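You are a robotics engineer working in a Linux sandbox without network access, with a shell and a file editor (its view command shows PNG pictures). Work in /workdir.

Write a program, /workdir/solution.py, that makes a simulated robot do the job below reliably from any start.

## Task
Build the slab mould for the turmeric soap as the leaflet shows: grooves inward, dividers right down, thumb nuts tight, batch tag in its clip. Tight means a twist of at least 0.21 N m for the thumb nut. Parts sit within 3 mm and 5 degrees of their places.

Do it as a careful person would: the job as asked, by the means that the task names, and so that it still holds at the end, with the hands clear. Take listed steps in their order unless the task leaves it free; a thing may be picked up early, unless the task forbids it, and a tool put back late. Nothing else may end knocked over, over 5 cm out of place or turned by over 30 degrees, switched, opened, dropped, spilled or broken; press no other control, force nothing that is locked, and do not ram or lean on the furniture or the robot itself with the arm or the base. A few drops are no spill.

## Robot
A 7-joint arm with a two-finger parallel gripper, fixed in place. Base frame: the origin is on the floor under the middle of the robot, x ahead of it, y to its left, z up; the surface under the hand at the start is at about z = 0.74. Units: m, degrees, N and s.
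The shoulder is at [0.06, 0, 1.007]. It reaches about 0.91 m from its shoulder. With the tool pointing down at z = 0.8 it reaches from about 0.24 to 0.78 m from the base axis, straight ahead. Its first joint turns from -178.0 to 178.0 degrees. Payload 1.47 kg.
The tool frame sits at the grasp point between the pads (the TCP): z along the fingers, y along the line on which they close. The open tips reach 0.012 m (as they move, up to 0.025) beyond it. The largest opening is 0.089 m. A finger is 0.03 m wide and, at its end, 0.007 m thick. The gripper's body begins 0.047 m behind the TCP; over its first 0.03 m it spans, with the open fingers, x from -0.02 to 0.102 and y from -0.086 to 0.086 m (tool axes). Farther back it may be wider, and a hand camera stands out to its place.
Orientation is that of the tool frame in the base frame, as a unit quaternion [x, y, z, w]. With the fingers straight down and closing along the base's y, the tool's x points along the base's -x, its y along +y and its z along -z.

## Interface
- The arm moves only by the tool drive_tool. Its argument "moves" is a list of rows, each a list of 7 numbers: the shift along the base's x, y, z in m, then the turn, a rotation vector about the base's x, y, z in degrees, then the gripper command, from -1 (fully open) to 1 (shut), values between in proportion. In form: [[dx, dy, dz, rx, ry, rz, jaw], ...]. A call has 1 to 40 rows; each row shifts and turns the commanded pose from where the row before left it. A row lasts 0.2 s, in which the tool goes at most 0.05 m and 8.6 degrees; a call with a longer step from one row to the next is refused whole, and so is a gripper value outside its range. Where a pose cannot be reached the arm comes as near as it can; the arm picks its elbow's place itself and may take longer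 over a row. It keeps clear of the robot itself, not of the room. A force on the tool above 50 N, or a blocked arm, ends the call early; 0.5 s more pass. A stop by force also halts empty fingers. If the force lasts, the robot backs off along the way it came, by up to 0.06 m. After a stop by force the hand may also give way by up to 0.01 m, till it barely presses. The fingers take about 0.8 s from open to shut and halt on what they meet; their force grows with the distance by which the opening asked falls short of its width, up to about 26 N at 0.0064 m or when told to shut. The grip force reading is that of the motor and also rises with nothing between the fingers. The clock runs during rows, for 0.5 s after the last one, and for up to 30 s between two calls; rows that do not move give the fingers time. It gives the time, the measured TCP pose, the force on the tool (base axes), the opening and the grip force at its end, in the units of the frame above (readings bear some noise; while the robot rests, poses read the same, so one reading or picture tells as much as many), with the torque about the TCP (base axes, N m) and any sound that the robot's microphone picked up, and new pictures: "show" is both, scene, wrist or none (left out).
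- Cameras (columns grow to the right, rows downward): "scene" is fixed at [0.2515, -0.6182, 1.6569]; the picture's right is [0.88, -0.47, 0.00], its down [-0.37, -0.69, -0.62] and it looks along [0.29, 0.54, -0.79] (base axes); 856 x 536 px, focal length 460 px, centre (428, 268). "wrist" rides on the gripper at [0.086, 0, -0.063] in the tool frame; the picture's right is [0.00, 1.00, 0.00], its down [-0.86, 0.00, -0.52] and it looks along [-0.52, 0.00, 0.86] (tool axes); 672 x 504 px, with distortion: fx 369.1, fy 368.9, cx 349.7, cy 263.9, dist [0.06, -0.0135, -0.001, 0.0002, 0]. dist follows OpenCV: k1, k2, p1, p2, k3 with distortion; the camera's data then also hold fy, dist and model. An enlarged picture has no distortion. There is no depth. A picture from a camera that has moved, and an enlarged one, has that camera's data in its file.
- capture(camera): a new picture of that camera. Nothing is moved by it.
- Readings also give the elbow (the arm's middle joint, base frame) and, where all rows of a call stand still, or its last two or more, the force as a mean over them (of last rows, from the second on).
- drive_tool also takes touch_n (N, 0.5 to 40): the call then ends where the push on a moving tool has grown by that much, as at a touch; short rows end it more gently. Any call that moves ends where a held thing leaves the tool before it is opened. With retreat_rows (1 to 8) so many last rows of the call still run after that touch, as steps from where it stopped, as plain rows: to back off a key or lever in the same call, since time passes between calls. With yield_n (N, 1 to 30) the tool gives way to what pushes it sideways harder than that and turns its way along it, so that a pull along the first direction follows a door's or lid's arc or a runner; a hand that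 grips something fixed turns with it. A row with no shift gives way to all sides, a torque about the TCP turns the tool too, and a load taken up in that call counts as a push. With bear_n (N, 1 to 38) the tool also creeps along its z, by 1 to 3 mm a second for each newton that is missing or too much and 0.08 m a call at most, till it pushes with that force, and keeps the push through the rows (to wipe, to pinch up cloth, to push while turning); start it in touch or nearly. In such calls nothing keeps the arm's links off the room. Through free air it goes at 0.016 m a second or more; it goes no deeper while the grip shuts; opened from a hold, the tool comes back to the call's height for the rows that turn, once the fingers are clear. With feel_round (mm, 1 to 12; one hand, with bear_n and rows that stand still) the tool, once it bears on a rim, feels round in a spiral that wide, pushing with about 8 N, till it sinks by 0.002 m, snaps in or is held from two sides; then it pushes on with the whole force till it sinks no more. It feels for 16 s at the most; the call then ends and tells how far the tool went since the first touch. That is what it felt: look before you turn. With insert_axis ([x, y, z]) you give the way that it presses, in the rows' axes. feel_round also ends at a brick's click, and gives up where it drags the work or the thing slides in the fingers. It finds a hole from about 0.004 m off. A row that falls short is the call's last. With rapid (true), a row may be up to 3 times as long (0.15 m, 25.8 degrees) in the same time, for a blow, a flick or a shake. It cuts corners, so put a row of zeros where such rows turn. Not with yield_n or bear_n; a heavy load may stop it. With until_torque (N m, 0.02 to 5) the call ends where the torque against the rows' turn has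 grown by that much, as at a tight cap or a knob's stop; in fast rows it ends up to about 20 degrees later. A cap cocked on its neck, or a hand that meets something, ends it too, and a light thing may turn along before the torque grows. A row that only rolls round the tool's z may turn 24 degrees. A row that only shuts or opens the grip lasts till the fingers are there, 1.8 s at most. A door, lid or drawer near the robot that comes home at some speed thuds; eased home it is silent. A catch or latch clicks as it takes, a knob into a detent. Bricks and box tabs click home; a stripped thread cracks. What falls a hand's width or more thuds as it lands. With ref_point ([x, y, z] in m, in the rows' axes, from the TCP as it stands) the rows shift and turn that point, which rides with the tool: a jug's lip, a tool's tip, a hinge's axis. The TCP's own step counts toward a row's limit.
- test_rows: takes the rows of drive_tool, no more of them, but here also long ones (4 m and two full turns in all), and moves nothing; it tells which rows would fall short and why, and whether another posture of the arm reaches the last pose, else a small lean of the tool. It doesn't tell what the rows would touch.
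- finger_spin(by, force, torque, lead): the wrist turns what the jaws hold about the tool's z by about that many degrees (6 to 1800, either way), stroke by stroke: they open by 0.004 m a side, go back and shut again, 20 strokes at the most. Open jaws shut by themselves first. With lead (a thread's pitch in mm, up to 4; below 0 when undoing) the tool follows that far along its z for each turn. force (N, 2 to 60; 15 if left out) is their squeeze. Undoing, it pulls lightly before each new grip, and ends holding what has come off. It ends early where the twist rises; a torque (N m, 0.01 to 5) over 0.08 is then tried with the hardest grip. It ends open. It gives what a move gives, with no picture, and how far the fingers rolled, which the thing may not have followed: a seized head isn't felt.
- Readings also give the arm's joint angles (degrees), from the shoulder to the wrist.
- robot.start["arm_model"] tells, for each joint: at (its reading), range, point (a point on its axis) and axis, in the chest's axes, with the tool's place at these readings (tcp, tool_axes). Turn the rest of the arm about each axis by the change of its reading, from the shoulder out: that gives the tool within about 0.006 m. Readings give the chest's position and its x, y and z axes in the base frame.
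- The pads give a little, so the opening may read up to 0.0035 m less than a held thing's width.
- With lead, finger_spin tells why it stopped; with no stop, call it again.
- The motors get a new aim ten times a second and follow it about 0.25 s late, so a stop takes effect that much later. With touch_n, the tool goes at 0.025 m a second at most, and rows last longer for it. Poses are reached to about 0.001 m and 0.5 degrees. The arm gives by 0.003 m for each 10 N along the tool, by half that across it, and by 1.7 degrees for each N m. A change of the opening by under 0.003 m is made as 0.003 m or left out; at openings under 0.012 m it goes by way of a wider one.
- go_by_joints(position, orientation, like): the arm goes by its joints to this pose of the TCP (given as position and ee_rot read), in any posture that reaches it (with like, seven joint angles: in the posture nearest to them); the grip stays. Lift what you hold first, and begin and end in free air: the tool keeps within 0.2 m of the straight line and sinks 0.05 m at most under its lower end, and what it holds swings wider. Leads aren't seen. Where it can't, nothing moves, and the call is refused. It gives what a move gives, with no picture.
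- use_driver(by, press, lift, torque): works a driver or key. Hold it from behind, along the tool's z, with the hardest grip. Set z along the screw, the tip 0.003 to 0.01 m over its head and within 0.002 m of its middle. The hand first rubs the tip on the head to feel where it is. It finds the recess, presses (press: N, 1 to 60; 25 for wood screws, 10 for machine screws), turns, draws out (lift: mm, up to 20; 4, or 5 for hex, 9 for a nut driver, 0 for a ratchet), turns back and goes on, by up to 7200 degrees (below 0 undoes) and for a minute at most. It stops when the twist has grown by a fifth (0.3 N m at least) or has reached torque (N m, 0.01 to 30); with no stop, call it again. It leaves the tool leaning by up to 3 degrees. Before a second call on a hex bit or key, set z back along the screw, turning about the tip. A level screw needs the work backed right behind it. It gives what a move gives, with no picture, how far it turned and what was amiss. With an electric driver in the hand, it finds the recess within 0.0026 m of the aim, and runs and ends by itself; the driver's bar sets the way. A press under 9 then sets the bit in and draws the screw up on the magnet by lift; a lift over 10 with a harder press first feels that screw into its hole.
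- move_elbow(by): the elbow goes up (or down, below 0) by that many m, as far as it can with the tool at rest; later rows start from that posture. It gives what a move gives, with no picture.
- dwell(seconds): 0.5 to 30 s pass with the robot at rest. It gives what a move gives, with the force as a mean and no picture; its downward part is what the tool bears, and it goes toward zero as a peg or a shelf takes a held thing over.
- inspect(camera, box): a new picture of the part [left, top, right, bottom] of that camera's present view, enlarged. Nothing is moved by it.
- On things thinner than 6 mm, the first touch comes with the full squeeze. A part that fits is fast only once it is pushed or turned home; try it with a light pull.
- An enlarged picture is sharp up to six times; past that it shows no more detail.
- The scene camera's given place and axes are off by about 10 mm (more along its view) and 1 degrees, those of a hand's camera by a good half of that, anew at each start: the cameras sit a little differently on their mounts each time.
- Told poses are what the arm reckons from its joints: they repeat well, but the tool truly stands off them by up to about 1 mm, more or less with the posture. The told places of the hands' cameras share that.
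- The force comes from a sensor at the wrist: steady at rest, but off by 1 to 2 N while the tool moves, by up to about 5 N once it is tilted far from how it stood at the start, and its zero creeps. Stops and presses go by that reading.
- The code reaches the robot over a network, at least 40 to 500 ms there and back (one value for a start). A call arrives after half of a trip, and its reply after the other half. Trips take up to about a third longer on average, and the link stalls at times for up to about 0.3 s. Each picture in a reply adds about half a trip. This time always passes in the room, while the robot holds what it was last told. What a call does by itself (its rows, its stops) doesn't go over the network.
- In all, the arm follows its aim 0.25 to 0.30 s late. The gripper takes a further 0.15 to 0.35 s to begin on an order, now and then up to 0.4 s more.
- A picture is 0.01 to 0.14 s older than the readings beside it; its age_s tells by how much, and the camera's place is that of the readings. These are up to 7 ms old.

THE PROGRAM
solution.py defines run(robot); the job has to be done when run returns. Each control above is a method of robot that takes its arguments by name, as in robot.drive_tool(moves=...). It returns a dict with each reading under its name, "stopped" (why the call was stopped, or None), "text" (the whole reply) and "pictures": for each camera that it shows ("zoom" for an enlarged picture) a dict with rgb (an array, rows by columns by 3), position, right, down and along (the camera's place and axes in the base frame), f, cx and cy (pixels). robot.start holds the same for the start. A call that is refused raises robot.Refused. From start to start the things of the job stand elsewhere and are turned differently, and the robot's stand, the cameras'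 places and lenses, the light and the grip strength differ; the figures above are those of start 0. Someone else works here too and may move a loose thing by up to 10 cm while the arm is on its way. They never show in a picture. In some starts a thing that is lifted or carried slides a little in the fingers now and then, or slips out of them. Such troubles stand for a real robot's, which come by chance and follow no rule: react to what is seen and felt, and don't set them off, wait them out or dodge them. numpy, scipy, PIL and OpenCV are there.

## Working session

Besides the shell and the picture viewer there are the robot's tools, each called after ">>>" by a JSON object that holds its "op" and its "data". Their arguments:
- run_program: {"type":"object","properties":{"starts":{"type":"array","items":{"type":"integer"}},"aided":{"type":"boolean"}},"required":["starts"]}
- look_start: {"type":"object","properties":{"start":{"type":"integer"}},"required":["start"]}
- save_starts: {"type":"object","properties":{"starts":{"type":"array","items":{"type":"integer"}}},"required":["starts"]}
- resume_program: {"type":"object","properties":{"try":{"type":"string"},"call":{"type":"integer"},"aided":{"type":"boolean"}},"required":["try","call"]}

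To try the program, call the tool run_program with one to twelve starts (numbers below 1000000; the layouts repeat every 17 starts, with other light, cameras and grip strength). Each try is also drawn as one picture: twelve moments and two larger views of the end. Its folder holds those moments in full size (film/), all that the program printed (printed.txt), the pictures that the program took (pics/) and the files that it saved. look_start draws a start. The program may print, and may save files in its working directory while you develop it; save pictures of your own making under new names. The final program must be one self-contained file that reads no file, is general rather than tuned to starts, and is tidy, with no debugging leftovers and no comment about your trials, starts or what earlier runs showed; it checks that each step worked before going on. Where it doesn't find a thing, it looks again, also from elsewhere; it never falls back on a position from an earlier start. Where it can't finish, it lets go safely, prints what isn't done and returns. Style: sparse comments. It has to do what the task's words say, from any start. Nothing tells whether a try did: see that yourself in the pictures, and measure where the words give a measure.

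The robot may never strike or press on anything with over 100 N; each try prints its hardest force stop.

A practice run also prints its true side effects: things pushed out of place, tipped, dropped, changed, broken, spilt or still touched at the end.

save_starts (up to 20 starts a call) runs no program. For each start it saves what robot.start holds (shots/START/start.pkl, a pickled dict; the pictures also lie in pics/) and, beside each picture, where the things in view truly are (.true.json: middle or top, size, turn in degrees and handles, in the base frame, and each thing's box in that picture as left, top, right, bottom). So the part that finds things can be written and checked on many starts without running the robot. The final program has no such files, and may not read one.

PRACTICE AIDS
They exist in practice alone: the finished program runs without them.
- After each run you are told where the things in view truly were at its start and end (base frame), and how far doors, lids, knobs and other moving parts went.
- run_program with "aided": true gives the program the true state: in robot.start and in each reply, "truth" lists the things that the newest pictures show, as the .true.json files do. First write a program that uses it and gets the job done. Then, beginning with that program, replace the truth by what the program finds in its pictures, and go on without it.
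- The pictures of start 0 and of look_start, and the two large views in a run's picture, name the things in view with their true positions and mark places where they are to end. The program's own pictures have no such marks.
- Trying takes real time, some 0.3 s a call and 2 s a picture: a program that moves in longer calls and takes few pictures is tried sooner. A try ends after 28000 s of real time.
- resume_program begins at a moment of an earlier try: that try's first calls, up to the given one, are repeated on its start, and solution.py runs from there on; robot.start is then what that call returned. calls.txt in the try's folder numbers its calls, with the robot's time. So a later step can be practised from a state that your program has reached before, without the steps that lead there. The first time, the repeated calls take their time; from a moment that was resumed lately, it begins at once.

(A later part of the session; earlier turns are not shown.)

```bash
cd /workdir && cat src/h_build.py; cat dev/prelude.py dev/run_all.py dev/mk.sh
```

```text
    def study(self, p, height=0.22):
        """Three close pictures of a spot."""
        spot = apply(inv(self.site), p)
        return [self.peer(spot + [x, y, height], spot - 0.02 * EY, yaw, self.site) for x, y, yaw in CLOSE]

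    def locate(self, part):
        """Checks from above that a part is still where it was, and corrects its place."""
        view, before = self.look(), part.T
        group = [Part("frame", pose(part.p, rot(EZ, heading(part.T[:3, 0])))), part]
        if part.shape.half[0] > 0.05:
            search(group, [view], self.parts, {1: 0.006, 5: 0.03})
        search(group, [view], self.parts, {0: 0.006, 1: 0.002 if part.shape.half[0] > 0.05 else 0.006})
        support, count = refine(group, [view], self.parts, [3, 3, 0.3, 0.05, 0.05, 2])
        log('   locate %.2f %d' % (support, count), mm(inv(before) @ part.T))  # dev
        if support < 0.65 * part.support:
            raise Surprise(f"the {part.kind} has moved")

    def fit_held(self, view, shifts, play=0.7):
        """The best fit of the held part after one of the shifts (slide in m, swing in degrees); play is its doubt along itself, in mm."""
        tool, part = self.arm.T, self.held
        along = unit(np.cross(tool[:3, 1], EZ))
        pads = pose(apply(tool, 0.01 * EZ), np.array([along, tool[:3, 1], np.cross(along, tool[:3, 1])]).T)
        yaw = 10 if part.kind == "thumb nut" else 0.2
        fits = []
        for shift in shifts:
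            trial = Part(part.kind, part.T)
            group = [Part("frame", pads), trial]
            if shift:
                nudge(group, [0, 0, -shift[0], 0, shift[1] * DEG, 0])
                search(group, [view], self.parts, {2: 0.005, 4: 3 * DEG})
            if shift or play > 1:
                search(group, [view], self.parts, {0: 2 * play * MM, 2: 0.002 if shift else 0.0005})
            trial.support, _ = refine(group, [view], self.parts, [play, 0.3, 3 if shift else 0.4, 0.1, 1.5 if shift else 0.3, yaw])
            fits.append((trial.support - (0.06 + 1.5 * abs(shift[0]) + 0.002 * abs(shift[1]) if shift else 0), trial))
        score, trial = max(fits, key=lambda fit: fit[0])
        log('   in hand', np.array([fit[0] for fit in fits[:5]]) * 100, '%.2f' % trial.support, mm(inv(pads) @ trial.T @ inv(part.T) @ pads))  # dev
        return trial

    def measure_hold(self, view, play=0.7):
        """Finds how the held part now sits in the fingers, in which it may have slid or swung."""
        part = self.held
        trial = self.fit_held(view, [None] + [(slide, 0) for slide in SLIDES], play)
        if trial.support < part.support - 0.12:
            trial = self.fit_held(view, [None, *product(SLIDES, (0, 5, -5, 10, -10, 16, -16, 23, -23))], max(play, 1.5))
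        part.T, self.grip.G = trial.T, inv(trial.T) @ self.arm.T

    # ------------------------------------------------------------ planning

    def is_clear(self, T, opening, part):
        """Whether the hand at T keeps clear of the table, the room and all parts but this one."""
        boxes = hand_boxes(opening)
        near = [other for other in self.parts if other is not part and norm(other.p - T[:3, 3]) < 0.4]
        return lowest(T, boxes) > TABLE - 0.003 and all(
            gap(T, boxes, other.T, other.shape.hull) > 0.0015 for other in near + self.room)

    def can_work(self, part, T, path, opening, lift):
        """Whether the hand can follow the path of a grip on the part at T, coming along its fingers, and rise by lift."""
        arm, poses = self.arm, [T @ G for G in path]
        start = poses[0]
        return (start[2, 2] < -0.3 and all(arm.reaches(P) for P in (*poses, shifted(poses[-1], lift * EZ)))
                and gap(start, hand_boxes(opening), T, part.shape.boxes) > 0.001
                and self.is_clear(start, opening, part) and self.is_clear(start @ pose(-0.035 * EZ), opening, part)
                and (abs(start[2, 1]) < 0.1 or arm.posture(start)[1] < 0.002))

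    def choose(self, part, grips, goals, lift):
        """The easiest grip with which the part can be taken and brought to one of the goals, and that goal's number."""
        arm, able, options = self.arm, {}, []
        for grip in grips:
            start = part.T @ grip.path[0]
            if arm.reaches(start):
                options += [(grip.cost + cost + max(abs(arm.swivel(start)), abs(arm.swivel(T @ grip.G))), k, grip)
                            for k, (cost, T) in enumerate(goals)]
        for _, k, grip in sorted(options, key=lambda option: option[0]):
            if grip not in able:
                able[grip] = self.can_work(part, part.T, grip.path, grip.opening, min(lift, 0.03))
            if able[grip] and self.can_work(part, goals[k][1], [grip.G], grip.width + 0.008, lift):
                return grip, k
        return None

    def plan(self, part):
        """A grip and a place for a part that can be put in as it stands or lies."""
        kind, flat = part.kind, abs(part.T[2, 1]) > 0.85 and part.kind not in ("clamp bar", "thumb nut")
        turns = [np.eye(4)] if "wall" in kind else [np.eye(4), HALF_TURN]
        if kind == "thumb nut":
            if part.T[2, 2] < 0.99:
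                return None
            turns = [pose(R=rot(EZ, k * np.pi / 4)) for k in range(8)]
        places = [(0.6 * rank * (kind == "long wall"), place @ turn)
                  for rank, place in enumerate(self.free_places(kind)) for turn in turns]
        goals = [(cost, self.base.T @ place) for cost, place in places]
        for _ in range(1 + (flat and "wall" in kind)):
            choice = self.choose(part, lever_grips(part) if flat else self.standing_grips(part), goals, ENTRY[kind] + 0.03)
            if choice:
                return choice[0], places[choice[1]][1]
            if flat and "wall" in kind:
                part.T = part.T @ END_OVER_END
        return None

    def standing_grips(self, part):
        racked = any(other.kind == "rack" and apart(other.T, part.T) < 0.005 for other in self.room)
        return top_grips(part) + (leaning_grips(part) if "wall" in part.kind and not racked else [])

    # ------------------------------------------------------------ taking and setting down

    def pick(self, part, grip, lift=0.03):
        arm = self.arm
        arm.jaw = jaw_for(grip.opening)
        self.travel(part.T @ grip.path[0] @ pose(-0.02 * EZ))
        self.locate(part)
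        path = [part.T @ G for G in grip.path]
        near = arm.within_reach(path[0] @ pose(-0.04 * EZ))
        arm.move(self.raised(near))
        short = self.creep(near, step=0.02) or self.creep(path[0], step=0.01)
        if not short and lowest(path[0], hand_boxes(grip.width)) < lowest(part.T, part.shape.hull) + 0.001 and len(path) == 1:
            short = self.creep(shifted(path[0], -0.003 * EZ), touch=3, step=0.002) * 1e-3
        if short > 0.008:
            self.withdraw()
            raise Surprise("the fingers met something")
        if short:
            arm.move(shifted(arm.T, (tip_reach(grip.width) - tip_reach(grip.opening) + 0.0004) * EZ))
        for T in path[1:]:
            self.creep(T, touch=10, step=0.003)
        arm.grip(0)
        log('   gripped %.1f short %.1f' % (arm.opening * 1e3, short * 1e3))  # dev
        if abs(arm.opening - grip.width + 0.001) > min(0.004, 0.6 * grip.width):
            arm.grip(grip.opening)
            self.withdraw()
            raise Surprise(f"the fingers missed the {part.kind}")
        astray = untwist(inv(arm.T) @ path[-1])
        grip.G = grip.G @ inv(twist(astray * [1, 0, 1, 0, 1, 0]))
        self.loose.remove(part)
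        self.held, self.grip, self.taken_at = part, grip, part.T
        upright = apart(grip.path[-1], grip.G) < 0.008
        trial = self.fit_held(self.look(), [None] if upright else [None, (0, 0), (0.006, 0), (-0.006, 0)], 2)
        part.support, grip.G = trial.support, inv(trial.T) @ arm.T
        if lift and self.creep(shifted(arm.aim, lift * EZ), touch=12, step=0.01):
            self.release()
            raise Surprise(f"the {part.kind} is caught")

    def set_down(self, goal):
        """Lowers the held part onto whatever is under the goal, and lets go."""
        part, arm = self.held, self.arm
        self.travel(shifted(goal @ self.grip.G, 0.03 * EZ))
        self.creep(arm.within_reach(shifted(goal @ self.grip.G, 0.025 * EZ)), step=0.02)
        self.creep(shifted(goal @ self.grip.G, -0.012 * EZ), touch=4, step=0.003)
        self.leave(shifted(goal, min(0, (arm.T @ inv(self.grip.G))[2, 3] - goal[2, 3]) * EZ))

    def leave(self, T):
        """Lets go of the held part, which is at about T, and measures it there."""
        part = self.held
        self.release()
        part = best_fit(part.kind, [T], self.study(T[:3, 3]), self.parts)
        log('   left at %.2f' % part.support, mm(inv(T) @ part.T))  # dev
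        if part.support < 0.62:
            self.lost_at = T[:3, 3]
            raise Surprise(f"the {part.kind} is not where it was put")
        self.loose.append(part)

    def transfer(self, part, grips, goals):
        choice = self.choose(part, grips, goals, 0.03)
        if choice:
            self.pick(part, choice[0])
            self.set_down(goals[choice[1]][1])
        return bool(choice)

    def is_vacant(self, part, T):
        return all(gap(T, part.shape.hull, other.T, other.shape.hull) > 0.003
                   for other in self.parts[1:] + self.room if other is not part)

    def shelve(self, part):
        """Lays a plate that lies flat where a finger gets under its edge."""
        goals, levers = [], sorted(lever_grips(part), key=lambda grip: grip.cost)
        for shelf in shelves(part, self.mould):
            T = self.base.T @ shelf
            if self.is_vacant(part, shifted(T, 0.012 * EZ)) and gap(T, part.shape.hull, self.base.T, self.base.shape.hull[1:]) > 0.008:
                grip = next((grip for grip in levers if self.can_work(part, T, grip.path, grip.opening + 0.002, 0.03)), None)
                if grip:
                    goals.append((grip.cost + 3 * norm(shelf[:2, 3]), T))
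        log('   shelves', len(goals))  # dev
        return self.transfer(part, flat_grips(part), goals)

    def pull(self, part):
        """Draws a long part along its length toward the robot."""
        way = np.sign(part.T[:3, 0] @ (self.arm.shoulder - part.p) * 1.0)
        grips = flat_grips(part, True) if abs(part.T[2, 1]) > 0.85 else top_grips(part, True)
        for length in (0.12, 0.08, 0.05):
            step = unit(part.T[:3, 0] * [1, 1, 0]) * way * length
            goal = shifted(part.T, step)
            if self.is_vacant(part, goal):
                choice = self.choose(part, grips, [(0, goal)], 0)
                if choice:
                    self.pick(part, choice[0], lift=0)
                    self.creep(shifted(self.arm.aim, step + 0.002 * EZ), touch=8, step=0.005)
                    self.leave(shifted(self.arm.T @ inv(self.grip.G), -0.002 * EZ))
                    return True
        return False

    def rearrange(self, part):
        """Brings a part that cannot be put in as it is into a better posture or nearer; tells whether it could."""
        kind = part.kind
        if kind == "thumb nut":
            spots = [rack.p * [1, 1, 0] + (TRAY + 0.0085) * EZ for rack in self.room if rack.kind == "rack" and rack.shape.hull[1, 0, 0] > 0]
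            spots = [p for p in spots if all(norm(p - other.p) > 0.06 for other in self.loose if other is not part)]
            tilt = rotvec_to_upright(part.T)
            turn = Rotation.from_rotvec(tilt * min(1, 90 * DEG / max(norm(tilt), 1e-6))).as_matrix() @ part.T[:3, :3]
            goals = [(2 * abs(norm(p[:2]) - 0.5), pose(p + 0.0055 * EZ * (norm(tilt) > 100 * DEG), rot(EZ, yaw * DEG) @ turn))
                     for p in spots for yaw in range(0, 360, 45)]
            return self.transfer(part, nut_grips(part), goals)
        if abs(part.T[2, 1]) > 0.7 and kind != "clamp bar":
            return self.shelve(part) or self.pull(part)
        middle = self.base.T @ pose(part.shape.half[2] * EZ)
        goals = [(0, middle), (0, middle @ HALF_TURN)] if "wall" in kind and self.is_vacant(part, middle) else []
        return self.transfer(part, self.standing_grips(part), goals) or self.pull(part)

    # ------------------------------------------------------------ putting in

    def target(self, kind, place):
        """Where a part belongs, given where the grooves that take it truly stand."""
        goal = self.base.T @ place
        if kind not in ("short wall", "long divider", "cross divider"):
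            return goal
        walls = [wall for wall in self.mould if "wall" in wall.kind and abs(wall.place[:3, 0] @ place[:3, 0]) < 0.5]
        ends = []
        for end in apply(place, SHAPES[kind].half * [[-1, 0, 0], [1, 0, 0]]):
            wall = min(walls, key=lambda wall: norm(wall.place[:3, 3] - end))
            ends.append(apply(inv(goal) @ wall.T @ inv(wall.place), end))
        return goal @ pose((ends[0] + ends[1]) / 2 * [1, 1, 0], rot(EZ, heading(ends[1] - ends[0])))

    def hover(self, place, play):
        """Brings the held part over its place and measures both; returns the pose at which it belongs."""
        arm, kind = self.arm, self.held.kind
        self.travel(shifted(self.base.T @ place @ self.grip.G, (ENTRY[kind] + 0.018) * EZ))
        for _ in range(3):
            before = self.grip.G
            self.creep(shifted(self.base.T @ place @ before, (ENTRY[kind] + 0.018) * EZ), step=0.02)
            arm.rest()
            self.check_hold()
            view = self.look()
            self.measure_hold(view, play)
            if not (self.track_mould([view]) or self.track_mould([view], 0.012)):
                log('   MOULD NOT SEEN')  # dev
            if apart(before, self.grip.G) < 0.006:
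                break
            arm.shift(0.02 * EZ)
        return self.target(kind, place)

    def lower(self, goal, height, touch=8):
        """Brings the held part to a height over its seat, reckoned from where the arm truly stands."""
        arm = self.arm
        arm.aim = arm.T
        stop = arm.move(shifted(goal @ self.grip.G, height * EZ), step=0.003, turn=DEG, rest=4, touch_n=touch)
        log('   lower', mm(inv(shifted(goal, height * EZ)) @ arm.T @ inv(self.grip.G)))  # dev
        self.check_hold()
        return not stop

    def enter(self, goal):
        """Feels the held part into the first millimetres of its guides."""
        arm, entry, free = self.arm, ENTRY[self.held.kind], self.arm.load
        if not all(self.lower(goal, entry + height) for height in (0.011, 0.005)):
            return False
        self.lower(goal, entry - 0.006)
        for radius in (0.0012, 0.002, 0.0028, None):
            force, torque = arm.load - free
            log('   load %.1f %.2f' % (force, torque))  # dev
            if force < 2.5 and abs(torque) < 0.1 and self.height_left(goal, look=True) < entry - 0.003:
                return True
            if radius is None:
                return False
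            turn = np.arange(1, 13) * np.pi / 6
            eight = np.c_[np.sin(turn), np.sin(2 * turn), -turn / turn[-1] * 0.0012 / radius] * radius
            arm.drive([shifted(arm.aim, goal[:3, :3] @ step) for step in eight])
            arm.shift(-0.002 * EZ * (force < 6), step=0.001, rest=4)
            self.check_hold()

    def height_left(self, goal, look=False):
        """How far the held part is above its seat; after a look, its higher end."""
        if look:
            self.measure_hold(self.look())
        ends = self.held.shape.half * [[-1, 0, 0], [1, 0, 0]] * look
        left = (apply(self.arm.T @ inv(self.grip.G), ends) - apply(goal, ends))[:, 2].max()
        log('   left %.1f' % (left * 1e3))  # dev
        return left

    def sink(self, goal):
        """Pushes the held part down to its seat, levelling and shaking it where it sticks."""
        arm, push = self.arm, 20 if self.held.kind == "batch tag" else 8
        for attempt in range(4):
            T = arm.T @ inv(self.grip.G)
            tilt = rotvec(goal[:3, :3] @ T[:3, :3].T) @ goal[:3, 1]
            if abs(tilt) > 0.7 * DEG:
                swing = pose(T[:3, 3], rot(goal[:3, 1], tilt)) @ pose(-T[:3, 3])
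                arm.move(swing @ arm.aim, turn=DEG)
            self.creep(shifted(arm.aim, ((goal @ self.grip.G)[2, 3] - 0.012 - arm.aim[2, 3]) * EZ), touch=push)
            if self.height_left(goal) < 0.0015 or self.height_left(goal, look=True) < 0.002:
                return True
            shakes = np.array([(0, 1), (0, -1), (0, 0), (1, 0), (-1, 0), (0, 0)]) * 0.0006 * (attempt + 2)
            arm.drive([shifted(arm.aim, goal[:3, :2] @ shake) for shake in np.repeat(shakes, 2, axis=0)])
        return self.height_left(goal) < min(0.02, ENTRY[self.held.kind] / 2)

    def onto_stud(self, goal):
        """Lowers the held nut until it rests on the start of the thread."""
        arm = self.arm
        if not all(self.lower(goal, ENTRY["thumb nut"] + height) for height in (0.011, 0.004)):
            return False
        self.lower(goal, 0.0, touch=6)
        if self.height_left(goal) > THREAD:
            arm.drive([arm.aim] * 3, bear_n=8, feel_round=3)
            log('   felt', arm.reply['text'][arm.reply['text'].rfind(']]') + 2:])  # dev
            arm.aim = arm.T
            self.check_hold()
        return self.height_left(goal) < THREAD or self.height_left(goal, look=True) < THREAD

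    def spin(self, by):
        """Turns the nut between the fingers; tells whether its twist rose to the torque asked for."""
        arm = self.arm
        arm.reply = self.robot.finger_spin(by=by, lead=1.0, torque=TORQUE)
        arm.aim, arm.jaw = arm.T, jaw_for(0.038)
        log('   spin', arm.reply['text'][arm.reply['text'].rfind(']]') + 2:].replace('\n', '; '), 'z %.1f' % (arm.T[2, 3] * 1e3))  # dev
        return "rose to the torque" in (arm.reply["stopped"] or "")

    def tighten(self, goal):
        """Runs the nut down its stud until it is twice in a row found tight."""
        arm, tight = self.arm, 0
        seat = goal[2, 3] + 0.0085 - 0.012 + tip_reach(0.028)
        for _ in range(8):
            tight = tight + 1 if self.spin(90 if tight else 1800) else 0
            if tight == 2 or arm.reply["stopped"] and "nothing" in arm.reply["stopped"]:
                break
            self.creep(pose([*goal[:2, 3], seat], hand(heading(arm.aim[:3, 0]))), step=0.002)
        arm.grip(0.042)
        arm.shift(0.06 * EZ, step=0.015)
        arm.unwind()
        return tight == 2

    def put_in(self, place):
        part, arm = self.held, self.arm
        for attempt in range(5):
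            goal = self.hover(place, 0.7 + min(attempt, 2))
            if not self.can_work(part, goal, [self.grip.G], self.grip.width + 0.004, ENTRY[part.kind]):
                log('   CANNOT WORK')  # dev
            if part.kind == "thumb nut" and self.onto_stud(goal):
                arm.shift((arm.T[2, 3] - arm.aim[2, 3] - 0.001) * EZ)
                self.held = None
                if not self.tighten(goal):
                    raise Surprise("the nut did not come tight")
                return goal
            if part.kind != "thumb nut" and self.enter(goal) and self.sink(goal):
                self.release()
                return goal
            log('   BACK OUT')  # dev
            rise = (goal @ self.grip.G)[2, 3] + ENTRY[part.kind] + 0.03 - arm.aim[2, 3]
            if self.creep(shifted(arm.aim, max(rise, 0.02) * EZ), touch=20):
                self.release()
                raise Surprise(f"the {part.kind} is stuck")
        raise Trouble(f"the {part.kind} does not go in")

    def misfit(self, part, views):
        """The part as the views show it, or None if they show it in its place."""
        others = [other for other in self.parts if other is not part]
        trial = Part(part.kind, part.T)
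        trial.support, count = refine([trial], views, others, [1, 1, 2, 0.5, 0.5, 10 if "nut" in part.kind else 0.5])
        log('   check %.2f %d' % (trial.support, count), mm(inv(self.base.T @ part.place) @ trial.T))  # dev
        if trial.support < 0.75:
            trial = best_fit(part.kind, [shifted(part.T, z * EZ) for z in (0, 0.008, 0.018, 0.03)], views, others, 0.6)
            log('   recheck %.2f' % trial.support, mm(inv(self.base.T @ part.place) @ trial.T))  # dev
        marks = part.shape.half * [[-1, 0, 1], [1, 0, 1]] * [part.kind != "thumb nut", 1, 1]
        off = norm(apply(trial.T, marks) - apply(self.base.T @ part.place, marks), axis=1).max()
        return None if trial.support > 0.55 and off < 0.0028 else trial

    def confirm(self, part):
        """Checks in two pictures that a part just put in is in its place, and measures where all others now stand."""
        self.mould.append(part)
        side = 1 if part.place[0, 3] >= 0 else -1
        views = [self.overview(), self.peer((0.02 * side + part.place[0, 3] - 0.14 * side, -0.13, 0.21), part.place[:3, 3] * [1, 0.5, 1], -35 * side)]
        self.track_mould(views)
        for other in self.mould[2:-1]:
            refine([other], views, self.parts, [1, 1, 0, 0, 0, 10 if "nut" in other.kind else 0.4])
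        astray = self.misfit(part, views)
        if astray is None:
            refine([part], views, self.parts, [1, 1, 0, 0, 0, 10 if "nut" in part.kind else 0.4])
            return
        log('   NOT IN PLACE')  # dev
        self.mould.remove(part)
        if astray.support < 0.62:
            self.lost_at = part.p
            raise Surprise(f"the {part.kind} is not in its place")
        self.loose.append(astray)

    def add(self, kind):
        """Puts in one part of this kind, or gets one ready for it."""
        parts = [part for part in self.loose if part.kind == kind]
        if not parts:
            raise Surprise(f"no {kind} is in sight")
        plans = [(part, *plan) for part in parts for plan in [self.plan(part)] if plan]
        if plans:
            part, grip, place = max(plans, key=lambda plan: abs(plan[1].G[0, 2]) - norm(plan[0].p - self.base.p) / 10)
            log('#', kind, apply(inv(self.site), part.p) * 1e3, part.T[2, :3] * 100, 'cost %.2f' % grip.cost, 'G', mm(grip.G)[:3], 'z', grip.G[:3, 2] * 100, '%.0fs' % self.arm.reply['time_s'])  # dev
            self.pick(part, grip)
            part.T, part.place = self.put_in(place), place
            return self.confirm(part)
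        log('# rearrange', kind, [(apply(inv(self.site), part.p) * 1e3, part.T[2, :3] * 100) for part in parts])  # dev
        if not any(self.rearrange(part) for part in parts):
            raise Trouble(f"there is no way to take the {kind}")

    def build(self):
        self.begin()
        self.survey("long wall")
        for kind in PLACES:
            for _ in range(len(PLACES[kind]) + 10):
                if not self.free_places(kind):
                    break
                try:
                    self.add(kind)
                except Surprise as surprise:
                    log('SURPRISE', surprise)  # dev
                    self.survey(kind)
            else:
                raise Trouble(f"a {kind} could not be put in")


import pickle, traceback
np.set_printoptions(precision=1, suppress=True, linewidth=170)
LOG = open('log.txt', 'w'); SHOTS = []; JOB = []
def log(*a): print(*a, file=LOG, flush=True)
def mm(T): return untwist(T) * [1e3, 1e3, 1e3, 57.3, 57.3, 57.3]
def keep(job, reply):
    import sys
    f = sys._getframe(2); name = f.f_code.co_name
    if name == 'peer': name = f.f_back.f_code.co_name
    JOB[:] = [job]
    SHOTS.append(dict(reply['pictures']['zoom'], name=name, T=job.arm.T, w=job.arm.opening, truth=reply.get('truth'), seat=job.lens.seat, cast=job.lens.cast,
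                      j=job.arm.reply['joint angles'], t=job.arm.reply['time_s'], held=job.held and (job.held.kind, job.grip.G),
                      parts=[(p.kind, p.T.copy(), p.place) for p in job.parts]))
    log('   [%d %s %.0fs]' % (len(SHOTS) - 1, name, job.arm.reply['time_s']))
def run(robot):
    job = Job(robot)
    try:
        job.build(); job.overview(); log('DONE %.0fs' % job.arm.reply['time_s'])
    except Exception:
        log(traceback.format_exc())
    pickle.dump(SHOTS, open('shots.pkl', 'wb'))
#!/bin/bash
cd /workdir && cat src/*.py dev/prelude.py dev/run_${1:-all}.py > solution.py && python -m py_compile solution.py && echo built
```

```bash
cd /workdir && cat src/d_edges.py src/e_find.py
```

```text
# ---------------------------------------------------------------- fitting shapes to pictures

CAMERA = pose([0.087, 0, -0.0627], np.array([[0, 1, 0], [-0.8561, 0, -0.5168], [-0.5168, 0, 0.8561]]).T)


class Lens:
    """What all pictures share: the camera's true seat, and the colour of the light."""

    def __init__(self):
        self.seat = np.eye(4)
        self.cast = np.zeros(3)


class View:
    def __init__(self, picture, tool, opening, lens):
        self.rgb = picture["rgb"].astype(np.float32)
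        axes = np.array([picture["right"], picture["down"], picture["along"]]).T
        self.told = pose(picture["position"], Rotation.from_matrix(axes).as_matrix())
        self.f = picture["f"]
        self.centre = np.array([picture["cx"], picture["cy"]]) - 0.5
        self.size = np.array(self.rgb.shape[1::-1])
        self.tool, self.opening, self.lens = tool, opening, lens
        self.masks = None

    @property
    def camera(self):
        return self.told @ self.lens.seat

    def project(self, P):
        d = apply(inv(self.camera), P)
        return d[..., :2] / np.maximum(d[..., 2:], 1e-3) * self.f + self.centre

    def rays(self, uv):
        return np.concatenate([(uv - self.centre) / self.f, np.ones_like(uv[..., :1])], -1) @ self.camera[:3, :3].T

    def on_plane(self, uv, z):
        d, eye = self.rays(uv), self.camera[:3, 3]
        return eye + d * (z - eye[2]) / np.minimum(d[..., 2:], -1e-3)

    def sample(self, uv, image=None):
        image = self.rgb if image is None else image
        return cv2.remap(image, uv.astype(np.float32), None, cv2.INTER_LINEAR, borderMode=cv2.BORDER_REPLICATE)

    def behind(self, P, T, boxes, margin=0.0):
        """Which of the points the boxes at T hide."""
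        back = inv(T)
        eye = apply(back, self.camera[:3, 3])
        d = apply(back, P) - eye
        t = (boxes + [[-margin], [margin]] - eye) / np.where(np.abs(d) < 1e-9, 1e-9, d)[:, None, None]
        near, far = np.minimum(t[:, :, 0], t[:, :, 1]).max(2), np.maximum(t[:, :, 0], t[:, :, 1]).min(2)
        return ((near < far) & (near < 1) & (far > 0)).any(1)

    def covered(self, T, boxes, margin):
        """The pixels in which the boxes at T show."""
        width, height = self.size // 3
        uv = np.stack(np.meshgrid(np.arange(width), np.arange(height)), -1).reshape(-1, 2) * 3.0 + 1
        hit = self.behind(self.camera[:3, 3] + 2 * self.rays(uv), T, boxes, margin).reshape(height, width)
        return cv2.resize(hit.astype(np.float32), tuple(self.size.tolist())) > 0.3

    def sees(self, P, others=()):
        uv = self.project(P)
        seen = ((uv > 4) & (uv < self.size - 5)).all(1)
        seen[seen] = ~self.behind(P[seen], self.tool, gripper_boxes(self.opening), 0.0008)
        for other in others:
            seen[seen] = ~self.behind(P[seen], other.T, other.shape.hull, -0.0003)
        return seen


class Trace:
    """The edges of a part that one view shows, with the picture's contrast across them."""

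    def __init__(self, part, view, others, reach, frame=None):
        frame = part.T if frame is None else frame
        R, camera = part.T[:3, :3], view.camera
        P = apply(part.T, part.shape.edges[:, 0])
        along, a, b = (part.shape.edges[:, k] @ R.T for k in (1, 2, 3))
        ray = unit(camera[:3, 3] - P)
        facing = np.stack([(a * ray).sum(1), (b * ray).sum(1)])
        keep = (facing.max(0) > 0.1) & (np.abs((along * ray).sum(1)) < 0.97)
        lifted = P + 0.0002 * (a + b)
        if part.kind != "fingers":
            keep[keep] = view.sees(lifted[keep], [other for other in others if other is not part])
        keep[keep] = ~view.behind(lifted[keep], part.T, part.shape.boxes)
        self.n = int(keep.sum())
        if not self.n:
            return
        P, along, a, b, facing = P[keep], along[keep], a[keep], b[keep], facing[:, keep]
        flank = unit(np.cross(along, ray[keep]))
        flank *= np.sign((flank * (a + b)).sum(1, keepdims=True) + 1e-9)
        flank[facing.min(0) > 0] = unit(a + b)[facing.min(0) > 0]
        P = P + part.shape.rounding * (flank - a - b)
        self.local = part.shape.edges[keep]
        self.uv = view.project(P)
        slope = np.stack([view.project(P + 1e-5 * e) - self.uv for e in np.eye(3)], -1) / 1e-5
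        tangent = unit(np.einsum("nij,nj->ni", slope, along))
        self.normal = tangent[:, ::-1] * [1, -1]
        outward = np.where((facing[0] > facing[1])[:, None], b, a)
        self.normal *= np.where(np.einsum("ni,nij,nj->n", self.normal, slope, outward) < 0, -1, 1)[:, None]
        g = np.einsum("ni,nij->nj", self.normal, slope)
        self.by_part = np.hstack([g @ frame[:3, :3], np.cross(P - frame[:3, 3], g) @ frame[:3, :3]])
        self.by_seat = -np.hstack([g @ camera[:3, :3], np.cross(P - camera[:3, 3], g) @ camera[:3, :3]])
        self.steps = np.arange(-reach - 1, reach + 1.1, 0.5)
        across = self.uv[:, None] + self.steps[:, None] * self.normal[:, None]
        self.colours = sum(view.sample(across + s * tangent[:, None]) for s in (-1.5, 0, 1.5)) / 3
        change = self.colours[:, 3:] - self.colours[:, :-3]
        self.steps = self.steps[3:] - 0.75
        self.contrast = norm(change, axis=2)
        relative = self.contrast / (norm(self.colours[:, 3:] + self.colours[:, :-3], axis=2) / 2 + 40)
        self.score = relative ** 2 / (relative ** 2 + 0.07 ** 2)
        self.peaks = np.zeros(self.score.shape, bool)
        self.peaks[:, 1:-1] = (self.contrast[:, 1:-1] >= self.contrast[:, :-2]) & (self.contrast[:, 1:-1] > self.contrast[:, 2:])

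    def nearest(self, window):
        """Offset in pixels of the best edge near each point, and how clear it is."""
        rows = np.arange(self.n)
        worth = self.peaks * self.score * np.exp(-0.5 * (self.steps / window) ** 2)
        k = np.clip(worth.argmax(1), 1, len(self.steps) - 2)
        before, at, after = (self.contrast[rows, k + i] for i in (-1, 0, 1))
        offset = self.steps[k] + 0.25 * (after - before) / np.maximum(2 * at - before - after, 1e-6)
        return offset, self.score[rows, k] * self.peaks[rows, k]

    def votes(self, moves):
        """How well the edges are borne out after each of the small moves."""
        ridge = cv2.GaussianBlur((self.peaks * self.score).astype(np.float32), (9, 1), 1.8) * 4.5
        k = np.rint((moves @ self.by_part.T - self.steps[0]) * 2).astype(int)
        inside = (k >= 0) & (k < len(self.steps))
        return (ridge[np.arange(self.n), np.clip(k, 0, len(self.steps) - 1)] * inside).sum(1)


def traces(group, views, others, reach):
    found = (Trace(part, view, others, reach, group[0].T) for part in group for view in views)
    return [trace for trace in found if trace.n]


def nudge(group, step):
    """Moves parts as one, by a step in the first one's frame."""
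    motion = group[0].T @ twist(step) @ inv(group[0].T)
    for part in group:
        part.T = motion @ part.T


def search(group, views, others, spans):
    """Moves parts to the best place on a grid; spans maps one or two of the six freedoms to a range."""
    found = traces(group, views, others, 1)
    if not found:
        return
    lever = np.percentile(np.abs(np.vstack([trace.by_part for trace in found])), 90, axis=0)
    reach = min(70, 3 + int(sum(lever[k] * span for k, span in spans.items())))
    axes = [np.linspace(-span, span, 2 * int(min(30, lever[k] * span / 1.2 + 1)) + 1) for k, span in spans.items()]
    moves = np.zeros((np.prod([len(axis) for axis in axes]), 6))
    moves[:, list(spans)] = np.stack(np.meshgrid(*axes), -1).reshape(-1, len(axes))
    votes = sum(trace.votes(moves) for trace in traces(group, views, others, reach))
    far = sum((moves[:, k] / span) ** 2 for k, span in spans.items())
    nudge(group, moves[np.argmax(votes - far)])


def refine(group, views, others, spread, lens=None, windows=(2.5, 1.5, 1.0, 1.0)):
    """Least squares on the edges; spread is the doubt in the six freedoms, in mm and degrees.

    With lens, its seat is fitted too. Returns the share of the visible edge points that are borne out, and their number.
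    """
    doubt = np.array(spread) * [MM, MM, MM, DEG, DEG, DEG]
    if lens:
        doubt = np.r_[doubt, [0.01] * 3 + [0.02] * 3]
    total, support, count = np.zeros(len(doubt)), 0.0, 0
    for window in windows:
        reach = int(2 * window + 1)
        found = traces(group, views, others, reach)
        if not found:
            return 0.0, 0
        for view in views if lens and window < 5 else ():
            tips = Trace(Part("fingers", view.tool, fingertips(view.opening)), view, (), reach)
            tips.by_part *= 0
            found.append(tips)
        J = np.vstack([np.hstack([trace.by_part, trace.by_seat]) for trace in found])[:, :len(doubt)] * doubt
        offset, clear = np.hstack([trace.nearest(window) for trace in found])
        step = np.zeros(len(doubt))
        for scale in np.array([1.0, 0.7, 0.5, 0.5]) * window + 0.3:
            weight = clear / (1 + ((offset - J @ step) / scale) ** 2) ** 2
            step = np.linalg.solve(J.T * weight @ J + np.eye(len(doubt)), J.T * weight @ offset - total)
        total += step
        nudge(group, step[:6] * doubt[:6])
        if lens:
            lens.seat = lens.seat @ twist(step[6:] * doubt[6:])
        support = np.mean(np.minimum(1, clear / 0.3) * np.exp(-0.5 * (offset - J @ step) ** 2))
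        count = len(offset)
    return support, count


# ---------------------------------------------------------------- finding the parts

TABLE = 0.74
COLOUR = {"clamp bar": "brown", "cross divider": "blue", "long divider": "white", "long wall": "wood",
          "short wall": "wood", "batch tag": "yellow", "thumb nut": "dark"}
TURNED_OVER = pose(R=rot(EX, np.pi))


def ramp(x, zero, one):
    return np.clip((x - zero) / (one - zero), 0, 1)


def colour_cast(views):
    pixels = np.log(np.vstack([view.rgb[:300:4, ::4].reshape(-1, 3) for view in views]) + 4)
    return np.median(pixels - pixels[:, 1:2], axis=0)


def colour_masks(view):
    if view.masks is None:
        hidden = view.covered(view.tool, gripper_boxes(view.opening), 0.002)
        logs = (np.log(cv2.GaussianBlur(view.rgb, (3, 3), 0.7) + 4) - view.lens.cast).astype(np.float32)
        red, blue, light = logs[..., 0] - logs[..., 1], logs[..., 2] - logs[..., 1], logs.mean(-1)
        coarse = (np.where(hidden, np.median(light[~hidden]), light)[::4, ::4] * 44).astype(np.uint8)
        light = light - cv2.resize(cv2.medianBlur(coarse, 41).astype(np.float32) / 44, light.shape[::-1])
        warm = ramp(red + 0.35 * blue, 0.055, 0.085)
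        view.masks = {"hidden": hidden,
                      "wood": warm * ramp(red + blue, 0.05, 0.0) * ramp(blue, -0.8, -0.65),
                      "brown": warm * ramp(red + blue, 0.0, 0.05),
                      "blue": ramp(blue - red, 0.25, 0.4),
                      "yellow": ramp(blue, -0.65, -0.8),
                      "white": ramp(np.hypot(red, blue), 0.13, 0.08) * ramp(light, 0.05, 0.2),
                      "dark": ramp(np.hypot(red, blue - 0.03), 0.17, 0.11) * ramp(light, -0.3, -0.55)}
    return view.masks


class Plan:
    """A level grid of places, onto which pictures are laid."""
    CELL = 0.0015

    def __init__(self, frame, low, high):
        xs, ys = (np.arange(lo, hi, self.CELL) for lo, hi in zip(low, high))
        self.frame, self.low = frame, np.array(low)
        self.points = apply(frame, np.stack([*np.meshgrid(xs, ys), np.zeros((len(ys), len(xs)))], -1))

    def layers(self, views, images, z):
        """What each image shows at the height z; not a number where it shows nothing."""
        self.points[..., 2] = z
        return np.array([cv2.remap(image, view.project(self.points).astype(np.float32), None, cv2.INTER_LINEAR,
                                   borderValue=np.nan) for view, image in zip(views, images)])

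    def section(self, views, images, z):
        """The cut at the height z through what has the colour from every side."""
        layers = self.layers(views, images, z)
        return np.nan_to_num(np.fmin.reduce(layers)) * ((~np.isnan(layers)).sum(0) >= min(2, len(views)))

    def place(self, cell, yaw, z):
        T = self.frame @ pose([*(self.low + np.array(cell) * self.CELL), 0], rot(EZ, yaw))
        T[2, 3] = z
        return T

    def matches(self, image, rectangles, z, least, yaws=range(0, 180, 2)):
        """Poses at which a weighted sum of means over rectangles (weight, length, width) peaks, the best first."""
        rows, columns = np.nonzero(image > 0.5)
        if not len(rows):
            return []
        centre = np.array([columns.min() + columns.max(), rows.min() + rows.max()]) / 2
        side = int(np.hypot(np.ptp(columns), np.ptp(rows))) + 60
        peaks = []
        for yaw in np.radians(yaws):
            R = rot(EZ, yaw)[:2, :2]
            back = np.c_[R, centre - R @ [side / 2, side / 2]]
            turned = cv2.warpAffine(image, back, (side, side), flags=cv2.INTER_LINEAR | cv2.WARP_INVERSE_MAP)
            score = sum(weight * cv2.blur(turned, tuple(int(s / self.CELL) | 1 for s in size))
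                        for weight, *size in rectangles)
            for _ in range(8):
                _, best, _, (x, y) = cv2.minMaxLoc(score)
                if best < least:
                    break
                peaks.append((best, self.place(back @ [x, y, 1], yaw, z)))
                dx, dy = (int(s / self.CELL * 0.7) + 6 for s in rectangles[0][1:])
                score[max(0, y - dy):y + dy, max(0, x - dx):x + dx] = 0
        return [T for _, T in sorted(peaks, key=lambda peak: -peak[0])]


def band(inner, outer):
    """The rectangles whose sum is the mean between an inner and an outer one."""
    a, b = np.prod(inner), np.prod(outer)
    return [(b / (b - a), *outer), (-a / (b - a), *inner)]


def minus(rectangles):
    return [(-weight, *size) for weight, *size in rectangles]


def find_base(views):
    """The base as a wooden frame round its liner, with the clip on the robot's side."""
    plan = Plan(np.eye(4), (0.1, -0.6), (0.95, 0.75))
    images = []
    for view in views:
        masks = colour_masks(view)
        images.append(np.where(masks["hidden"], np.nan, masks["wood"] + masks["brown"]).astype(np.float32))
    layers = plan.layers(views, images, TABLE + 0.02)
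    image = (np.nansum(layers, 0) / np.maximum(1, (~np.isnan(layers)).sum(0))).astype(np.float32)
    frame = band((0.22, 0.16), (0.32, 0.24)) + minus(band((0.33, 0.25), (0.36, 0.28))) + [(-0.3, 0.2, 0.14)]
    for T in plan.matches(image, frame, TABLE + 0.02, 0.3):
        return T if T[:2, 1] @ T[:2, 3] > 0 else T @ pose(R=rot(EZ, np.pi))
    return None


def unexplained(view, colour, known):
    """The colour's mask; not a number where the hand or a known part may account for the pixel."""
    masks = colour_masks(view)
    image = np.where(masks["hidden"], np.nan, masks[colour]).astype(np.float32)
    for part in known:
        if (part, "cover") not in masks or masks[part, "cover"][0] is not part.T:
            masks[part, "cover"] = part.T, view.covered(part.T, part.shape.hull, 0.0015)
        own = {"base": ("wood", "brown", "white"), "clip": ("dark",)}.get(part.kind) or (COLOUR[part.kind],)
        if colour in own:
            image[masks[part, "cover"][1] & (image > 0.3)] = np.nan
        if part.kind != "base":
            image[masks[part, "cover"][1] & ((image < 0.5) | (colour in own))] = np.nan
    return image


def lock_on(part, views, others, rough=1.0):
    """Fits a roughly placed part in all six freedoms. Returns its support and the number of its edge points."""
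    length = part.shape.half.max()
    for scale in (rough, 0.5 * rough):
        search([part], views, others, {1: 0.005 * scale, 5: min(0.4, 0.005 * scale / length)})
        search([part], views, others, {2: 0.006 * scale, 4: min(0.2, 0.008 * scale / length)})
        search([part], views, others, {0: 0.1 * length * scale + 0.003, 3: 0.1 * scale})
    turn = 0.3 / length
    refine([part], views, others, [3, 3, 3, 5, turn, turn])
    return refine([part], views, others, [2, 2, 2, 3, turn, turn], windows=(1.5, 1.0))


def best_fit(kind, poses, views, others, rough=1.0):
    """The best of the fits from these poses, as a part with its support."""
    fits = []
    for T in poses:
        part = Part(kind, T)
        part.support, count = lock_on(part, views, others, rough)
        part.support *= count > 40
        fits.append(((part.support - 0.55) * np.sqrt(count), part))
    part = max(fits, key=lambda fit: fit[0])[1]
    if part.T[2, 2] < 0 and ("wall" in kind or "bar" in kind):
        part.T = part.T @ pose(R=rot(EY, np.pi))
    return part


def overlaps(part, others, slack=0.002):
    inner = part.shape.hull + np.minimum(slack, part.shape.half / 2) * [[1], [-1]]
    return any(gap(part.T, inner, other.T, other.shape.hull) < -0.001 for other in others if other is not part)


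def upright_parts(kind, plan, views, known):
    """Guesses for parts that stand on the table or on a board."""
    length, width, height = 2 * SHAPES[kind].half
    images = [unexplained(view, COLOUR[kind], known) for view in views]
    racked = "divider" in kind or "tag" in kind
    cut = TABLE + height + (0.007 if kind == "long divider" else -0.001)
    size = (0.022, 0.022) if kind == "thumb nut" else (length, width)
    outline = [(1, *size)] + minus(band(np.add(size, 0.004), np.add(size, 0.02)))
    yaws = [0] if kind == "thumb nut" else range(0, 180, 2)
    guesses = []
    for T in plan.matches(plan.section(views, images, cut), outline, TABLE + height / 2 + 0.004 * (1 + racked), 0.35, yaws):
        guess = Part(kind, T)
        if all(gap(T, guess.shape.hull, other.T, other.shape.hull) > -0.002 * (kind == "clamp bar") + 0.003 * racked
               for other in guesses) and len(guesses) < 8:
            guesses.append(guess)
    return guesses


def surface(shape, rng, n=360):
    """Points on a shape's hull, their normals and the area that each stands for."""
    points, normals, areas = [], [], []
    total = sum(2 * (hi - lo).prod() * (1 / (hi - lo)).sum() for lo, hi in shape.hull)
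    for lo, hi in shape.hull:
        for axis, side in np.ndindex(3, 2):
            area = (hi - lo).prod() / (hi - lo)[axis]
            P = rng.uniform(lo, hi, (int(n * area / total) + 4, 3))
            P[:, axis] = (lo, hi)[side][axis]
            points.append(P)
            normals += [np.eye(3)[axis] * (2 * side - 1)] * len(P)
            areas += [area / len(P)] * len(P)
    return np.vstack(points), np.array(normals), np.array(areas)


def cover_colour(kind, start, views, images):
    """The pose near start at which the part's outline covers the most of its colour and the least else."""
    rng = np.random.default_rng(0)
    P, N, areas = surface(SHAPES[kind], rng)
    worth = [np.pad(np.nan_to_num(2 * image - 1), 1) for image in images]
    mean = np.zeros(6)
    spread = np.diag(np.square([0.012, 0.008, 0.012, 0.45, 0.12, 0.08]))
    for _ in range(12):
        tries = rng.multivariate_normal(mean, spread, 200)
        R = start[:3, :3] @ Rotation.from_euler("xyz", tries[:, 3:]).as_matrix()
        points = P @ R.transpose(0, 2, 1) + (start[:3, 3] + tries[:, :3] @ start[:3, :3].T)[:, None]
        normals = N @ R.transpose(0, 2, 1)
        score = -np.maximum(0, TABLE - 0.001 - points[..., 2].min(1)) * 30
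        for view, image in zip(views, worth):
            ray = view.camera[:3, 3] - points
            x, y = np.moveaxis(np.clip(np.rint(view.project(points)) + 1, 0, view.size + 1).astype(int), -1, 0)
            score = score + (np.maximum(0, (normals * ray).sum(2)) / norm(ray, axis=2) ** 3 * image[y, x]) @ areas
        elite = tries[np.argsort(score)[-25:]]
        mean, spread = elite.mean(0), 0.75 * np.cov(elite.T) + 0.25 * spread
    return start @ pose(mean[:3], Rotation.from_euler("xyz", mean[3:]).as_matrix()), np.sort(score)[-25:].mean()


def fallen_part(kind, plan, views, known):
    """A part in any posture, from the patches of its colour that nothing known accounts for."""
    shape = SHAPES[kind]
    images = [unexplained(view, COLOUR[kind], known) for view in views]
    patches = []
    for z in TABLE + np.array([0.01, 0.025, 0.05, 0.075]):
        solid = cv2.morphologyEx((plan.section(views, images, z) > 0.5).astype(np.uint8), cv2.MORPH_OPEN, np.ones((3, 3)))
        count, labels, stats, _ = cv2.connectedComponentsWithStats(cv2.morphologyEx(solid, cv2.MORPH_CLOSE, np.ones((7, 7))))
        for k in range(1, count):
            size = stats[k, cv2.CC_STAT_AREA] * plan.CELL ** 2 / (4 * np.sort(shape.half)[1:].prod())
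            if 0.12 < size < 2.5:
                cells = np.argwhere(labels == k)[:, ::-1]
                axis = np.linalg.eigh(np.cov(cells.T))[1][:, 1]
                patches.append((abs(np.log(size)), plan.place(cells.mean(0), heading(axis), z)))
    tried = []
    for _, T in sorted(patches, key=lambda patch: patch[0]):
        if len(tried) == 4 or any(norm((T[:3, 3] - p)[:2]) < 0.025 for p in tried):
            continue
        tried.append(T[:3, 3])
        near = [k for k, view in enumerate(views) if view.sees(apply(T, shape.half * [[-0.5], [0], [0.5]])).any()]
        near_views, near_images = [views[k] for k in near], [images[k] for k in near]
        if kind == "thumb nut":
            starts = [T @ pose(R=rot(EZ, yaw * DEG) @ rot(EX, tilt * DEG)) for tilt, step in
                      ((0, 360), (180, 360), (47, 30), (90, 30)) for yaw in range(0, 360, step)]
        else:
            yaws = range(0, 360, 90) if kind == "batch tag" else [0]
            rolls = (0, 45, 90, 135)
            covers = [cover_colour(kind, T @ pose(R=rot(EZ, yaw * DEG) @ rot(EX, roll * DEG)), near_views, near_images)
                      for yaw in yaws for roll in rolls]
            covers.sort(key=lambda cover: -cover[1])
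            starts = [cover @ flip for cover, _ in covers[:2] for flip in (np.eye(4), TURNED_OVER)]
        part = best_fit(kind, starts, near_views, known)
        log('    fallen?', kind, part.p * 1e3, part.T[2, :3], round(part.support, 2))  # dev
        if part.support > 0.62 and not overlaps(part, known):
            return part
    return None


def find_parts(views, mould, wanted):
    """The loose parts that the views show; wanted tells how many of each kind there are."""
    plan = Plan(mould[0].T, (-0.72, -0.3), (0.72, 0.3))
    found = []
    for kind in COLOUR:
        if not wanted[kind]:
            continue
        guesses = upright_parts(kind, plan, views, mould + found)
        fits = []
        for guess in guesses:
            flips = [np.eye(4)] + [pose(R=rot(EZ, np.pi))] * ("wall" in kind) + [pose(R=rot(EZ, np.pi / 8))] * ("nut" in kind)
            others = mould + found + [other for other in guesses if other is not guess]
            fits.append(best_fit(kind, [guess.T @ flip for flip in flips], views, others))
            log('    guess', kind, fits[-1].p * 1e3, round(fits[-1].support, 2))  # dev
        for part in sorted(fits, key=lambda part: -part.support):
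            if part.support > 0.66 and sum(p.kind == kind for p in found) < wanted[kind] and not overlaps(part, mould + found):
                found.append(part)
    for kind in COLOUR:
        while sum(part.kind == kind for part in found) < wanted[kind]:
            part = fallen_part(kind, plan, views, mould + found)
            if part is None:
                break
            found.append(part)
    return found
```

```bash
cd /workdir; cat dev/lib.py dev/show.py; ls runs | tail -20
```

```text
import sys, pickle, glob
sys.path.insert(0,'/workdir')
import numpy as np, cv2
VERB=[0]
def load(*names):
    g={'log':lambda *a: VERB[0] and print(*a),'mm':lambda T: g['untwist'](T)*[1e3,1e3,1e3,57.3,57.3,57.3]}
    fs=sorted(glob.glob('/workdir/src/*.py'))
    exec(compile(''.join(open(f).read() for f in fs),'allsrc','exec'),g)
    return g
globals().update(load())
np.set_printoptions(precision=2,suppress=True,linewidth=170)
def save(name,im): cv2.imwrite(name,np.ascontiguousarray(im[...,::-1]))
def tile(ims,nc):
    h=max(i.shape[0] for i in ims); w=max(i.shape[1] for i in ims)
    W=np.zeros((h*((len(ims)+nc-1)//nc),w*nc,3),np.uint8)
    for k,i in enumerate(ims): W[h*(k//nc):h*(k//nc)+i.shape[0],w*(k%nc):w*(k%nc)+i.shape[1]]=i
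    return W
KIND={'long mould wall':'long wall','short mould wall':'short wall','mould base':'base'}
def truth_parts(tr):
    out=[]
    for t in tr:
        k=KIND.get(t['name'],t['name'])
        if k not in SHAPES: continue
        c=np.array(t['centre'],float); yaw=t['yaw']*DEG
        if k=='base': c[2]=0.76
        if k=='clamp bar': yaw+=np.pi/2
        p=Part(k,pose(c,rot(EZ,yaw))); p.tilt=t.get('tilt',0); p.true=p.T.copy(); out.append(p)
    return out
def load_run(path):
    S=pickle.load(open(path+'/shots.pkl','rb')); lens=Lens()
    V={s['name']:View(s,s['T'],s['w'],lens) for s in S}
    parts=[]
    for s in S:
        for p in truth_parts(s['truth'] or []):
            if not any(q.kind==p.kind and np.linalg.norm(q.p-p.p)<0.005 for q in parts): parts.append(p)
    return V,parts,lens
def overlay(view,parts,others=None,scale=1,gain=1):
    im=cv2.resize(np.clip(view.rgb*gain,0,255).astype(np.uint8),None,fx=scale,fy=scale,interpolation=cv2.INTER_CUBIC)
    for p in parts:
        t=Trace(p,view,parts if others is None else others,3)
        if not t.n: continue
        o,c=t.nearest(1.0)
        for uv,oo,cc in zip(t.uv,o,c):
            q=(uv+.5)*scale-.5
            cv2.circle(im,(int(round(q[0])),int(round(q[1]))),1 if scale>1 else 0,(0,255,0) if cc>.3 and abs(oo)<1 else (255,0,0),-1)
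    return im
def mm(T): return untwist(T)*[1e3,1e3,1e3,57.3,57.3,57.3]
def shot_view(s):
    lens=Lens(); lens.seat=s['seat']; return View(s,s['T'],s['w'],lens)
def shot_parts(s):
    out=[]
    for k,T,pl in s['parts']:
        p=Part(k,T.copy()); p.place=pl; out.append(p)
    return out
from lib import *
run=sys.argv[1]; S=pickle.load(open('runs/'+run+'/shots.pkl','rb'))
if len(sys.argv)==2: print([(i,s['name']) for i,s in enumerate(S)]); sys.exit()
ims=[]
for a in sys.argv[2:]:
    s=S[int(a.rstrip('o'))]; lens=Lens(); lens.seat=s.get('seat',np.eye(4)); v=View(s,s['T'],s['w'],lens); im=s['rgb'].copy()
    if a.endswith('o'): im=overlay(v,[Part(k,T) for k,T,_ in s['parts']])
    cv2.putText(im,a+' '+s['name'],(5,15),0,.5,(255,0,255)); ims.append(im)
save('/tmp/m.png',tile(ims,2 if len(ims)<5 else 3))
011_start5
011_start6
012_start34
012_start35
012_start36
012_start39
012_start42
012_start46
012_start47
012_start52
012_start56
012_start59
012_start63
012_start64
013_start70
014_start1
014_start8
015_start1
015_start8
016_start1
```

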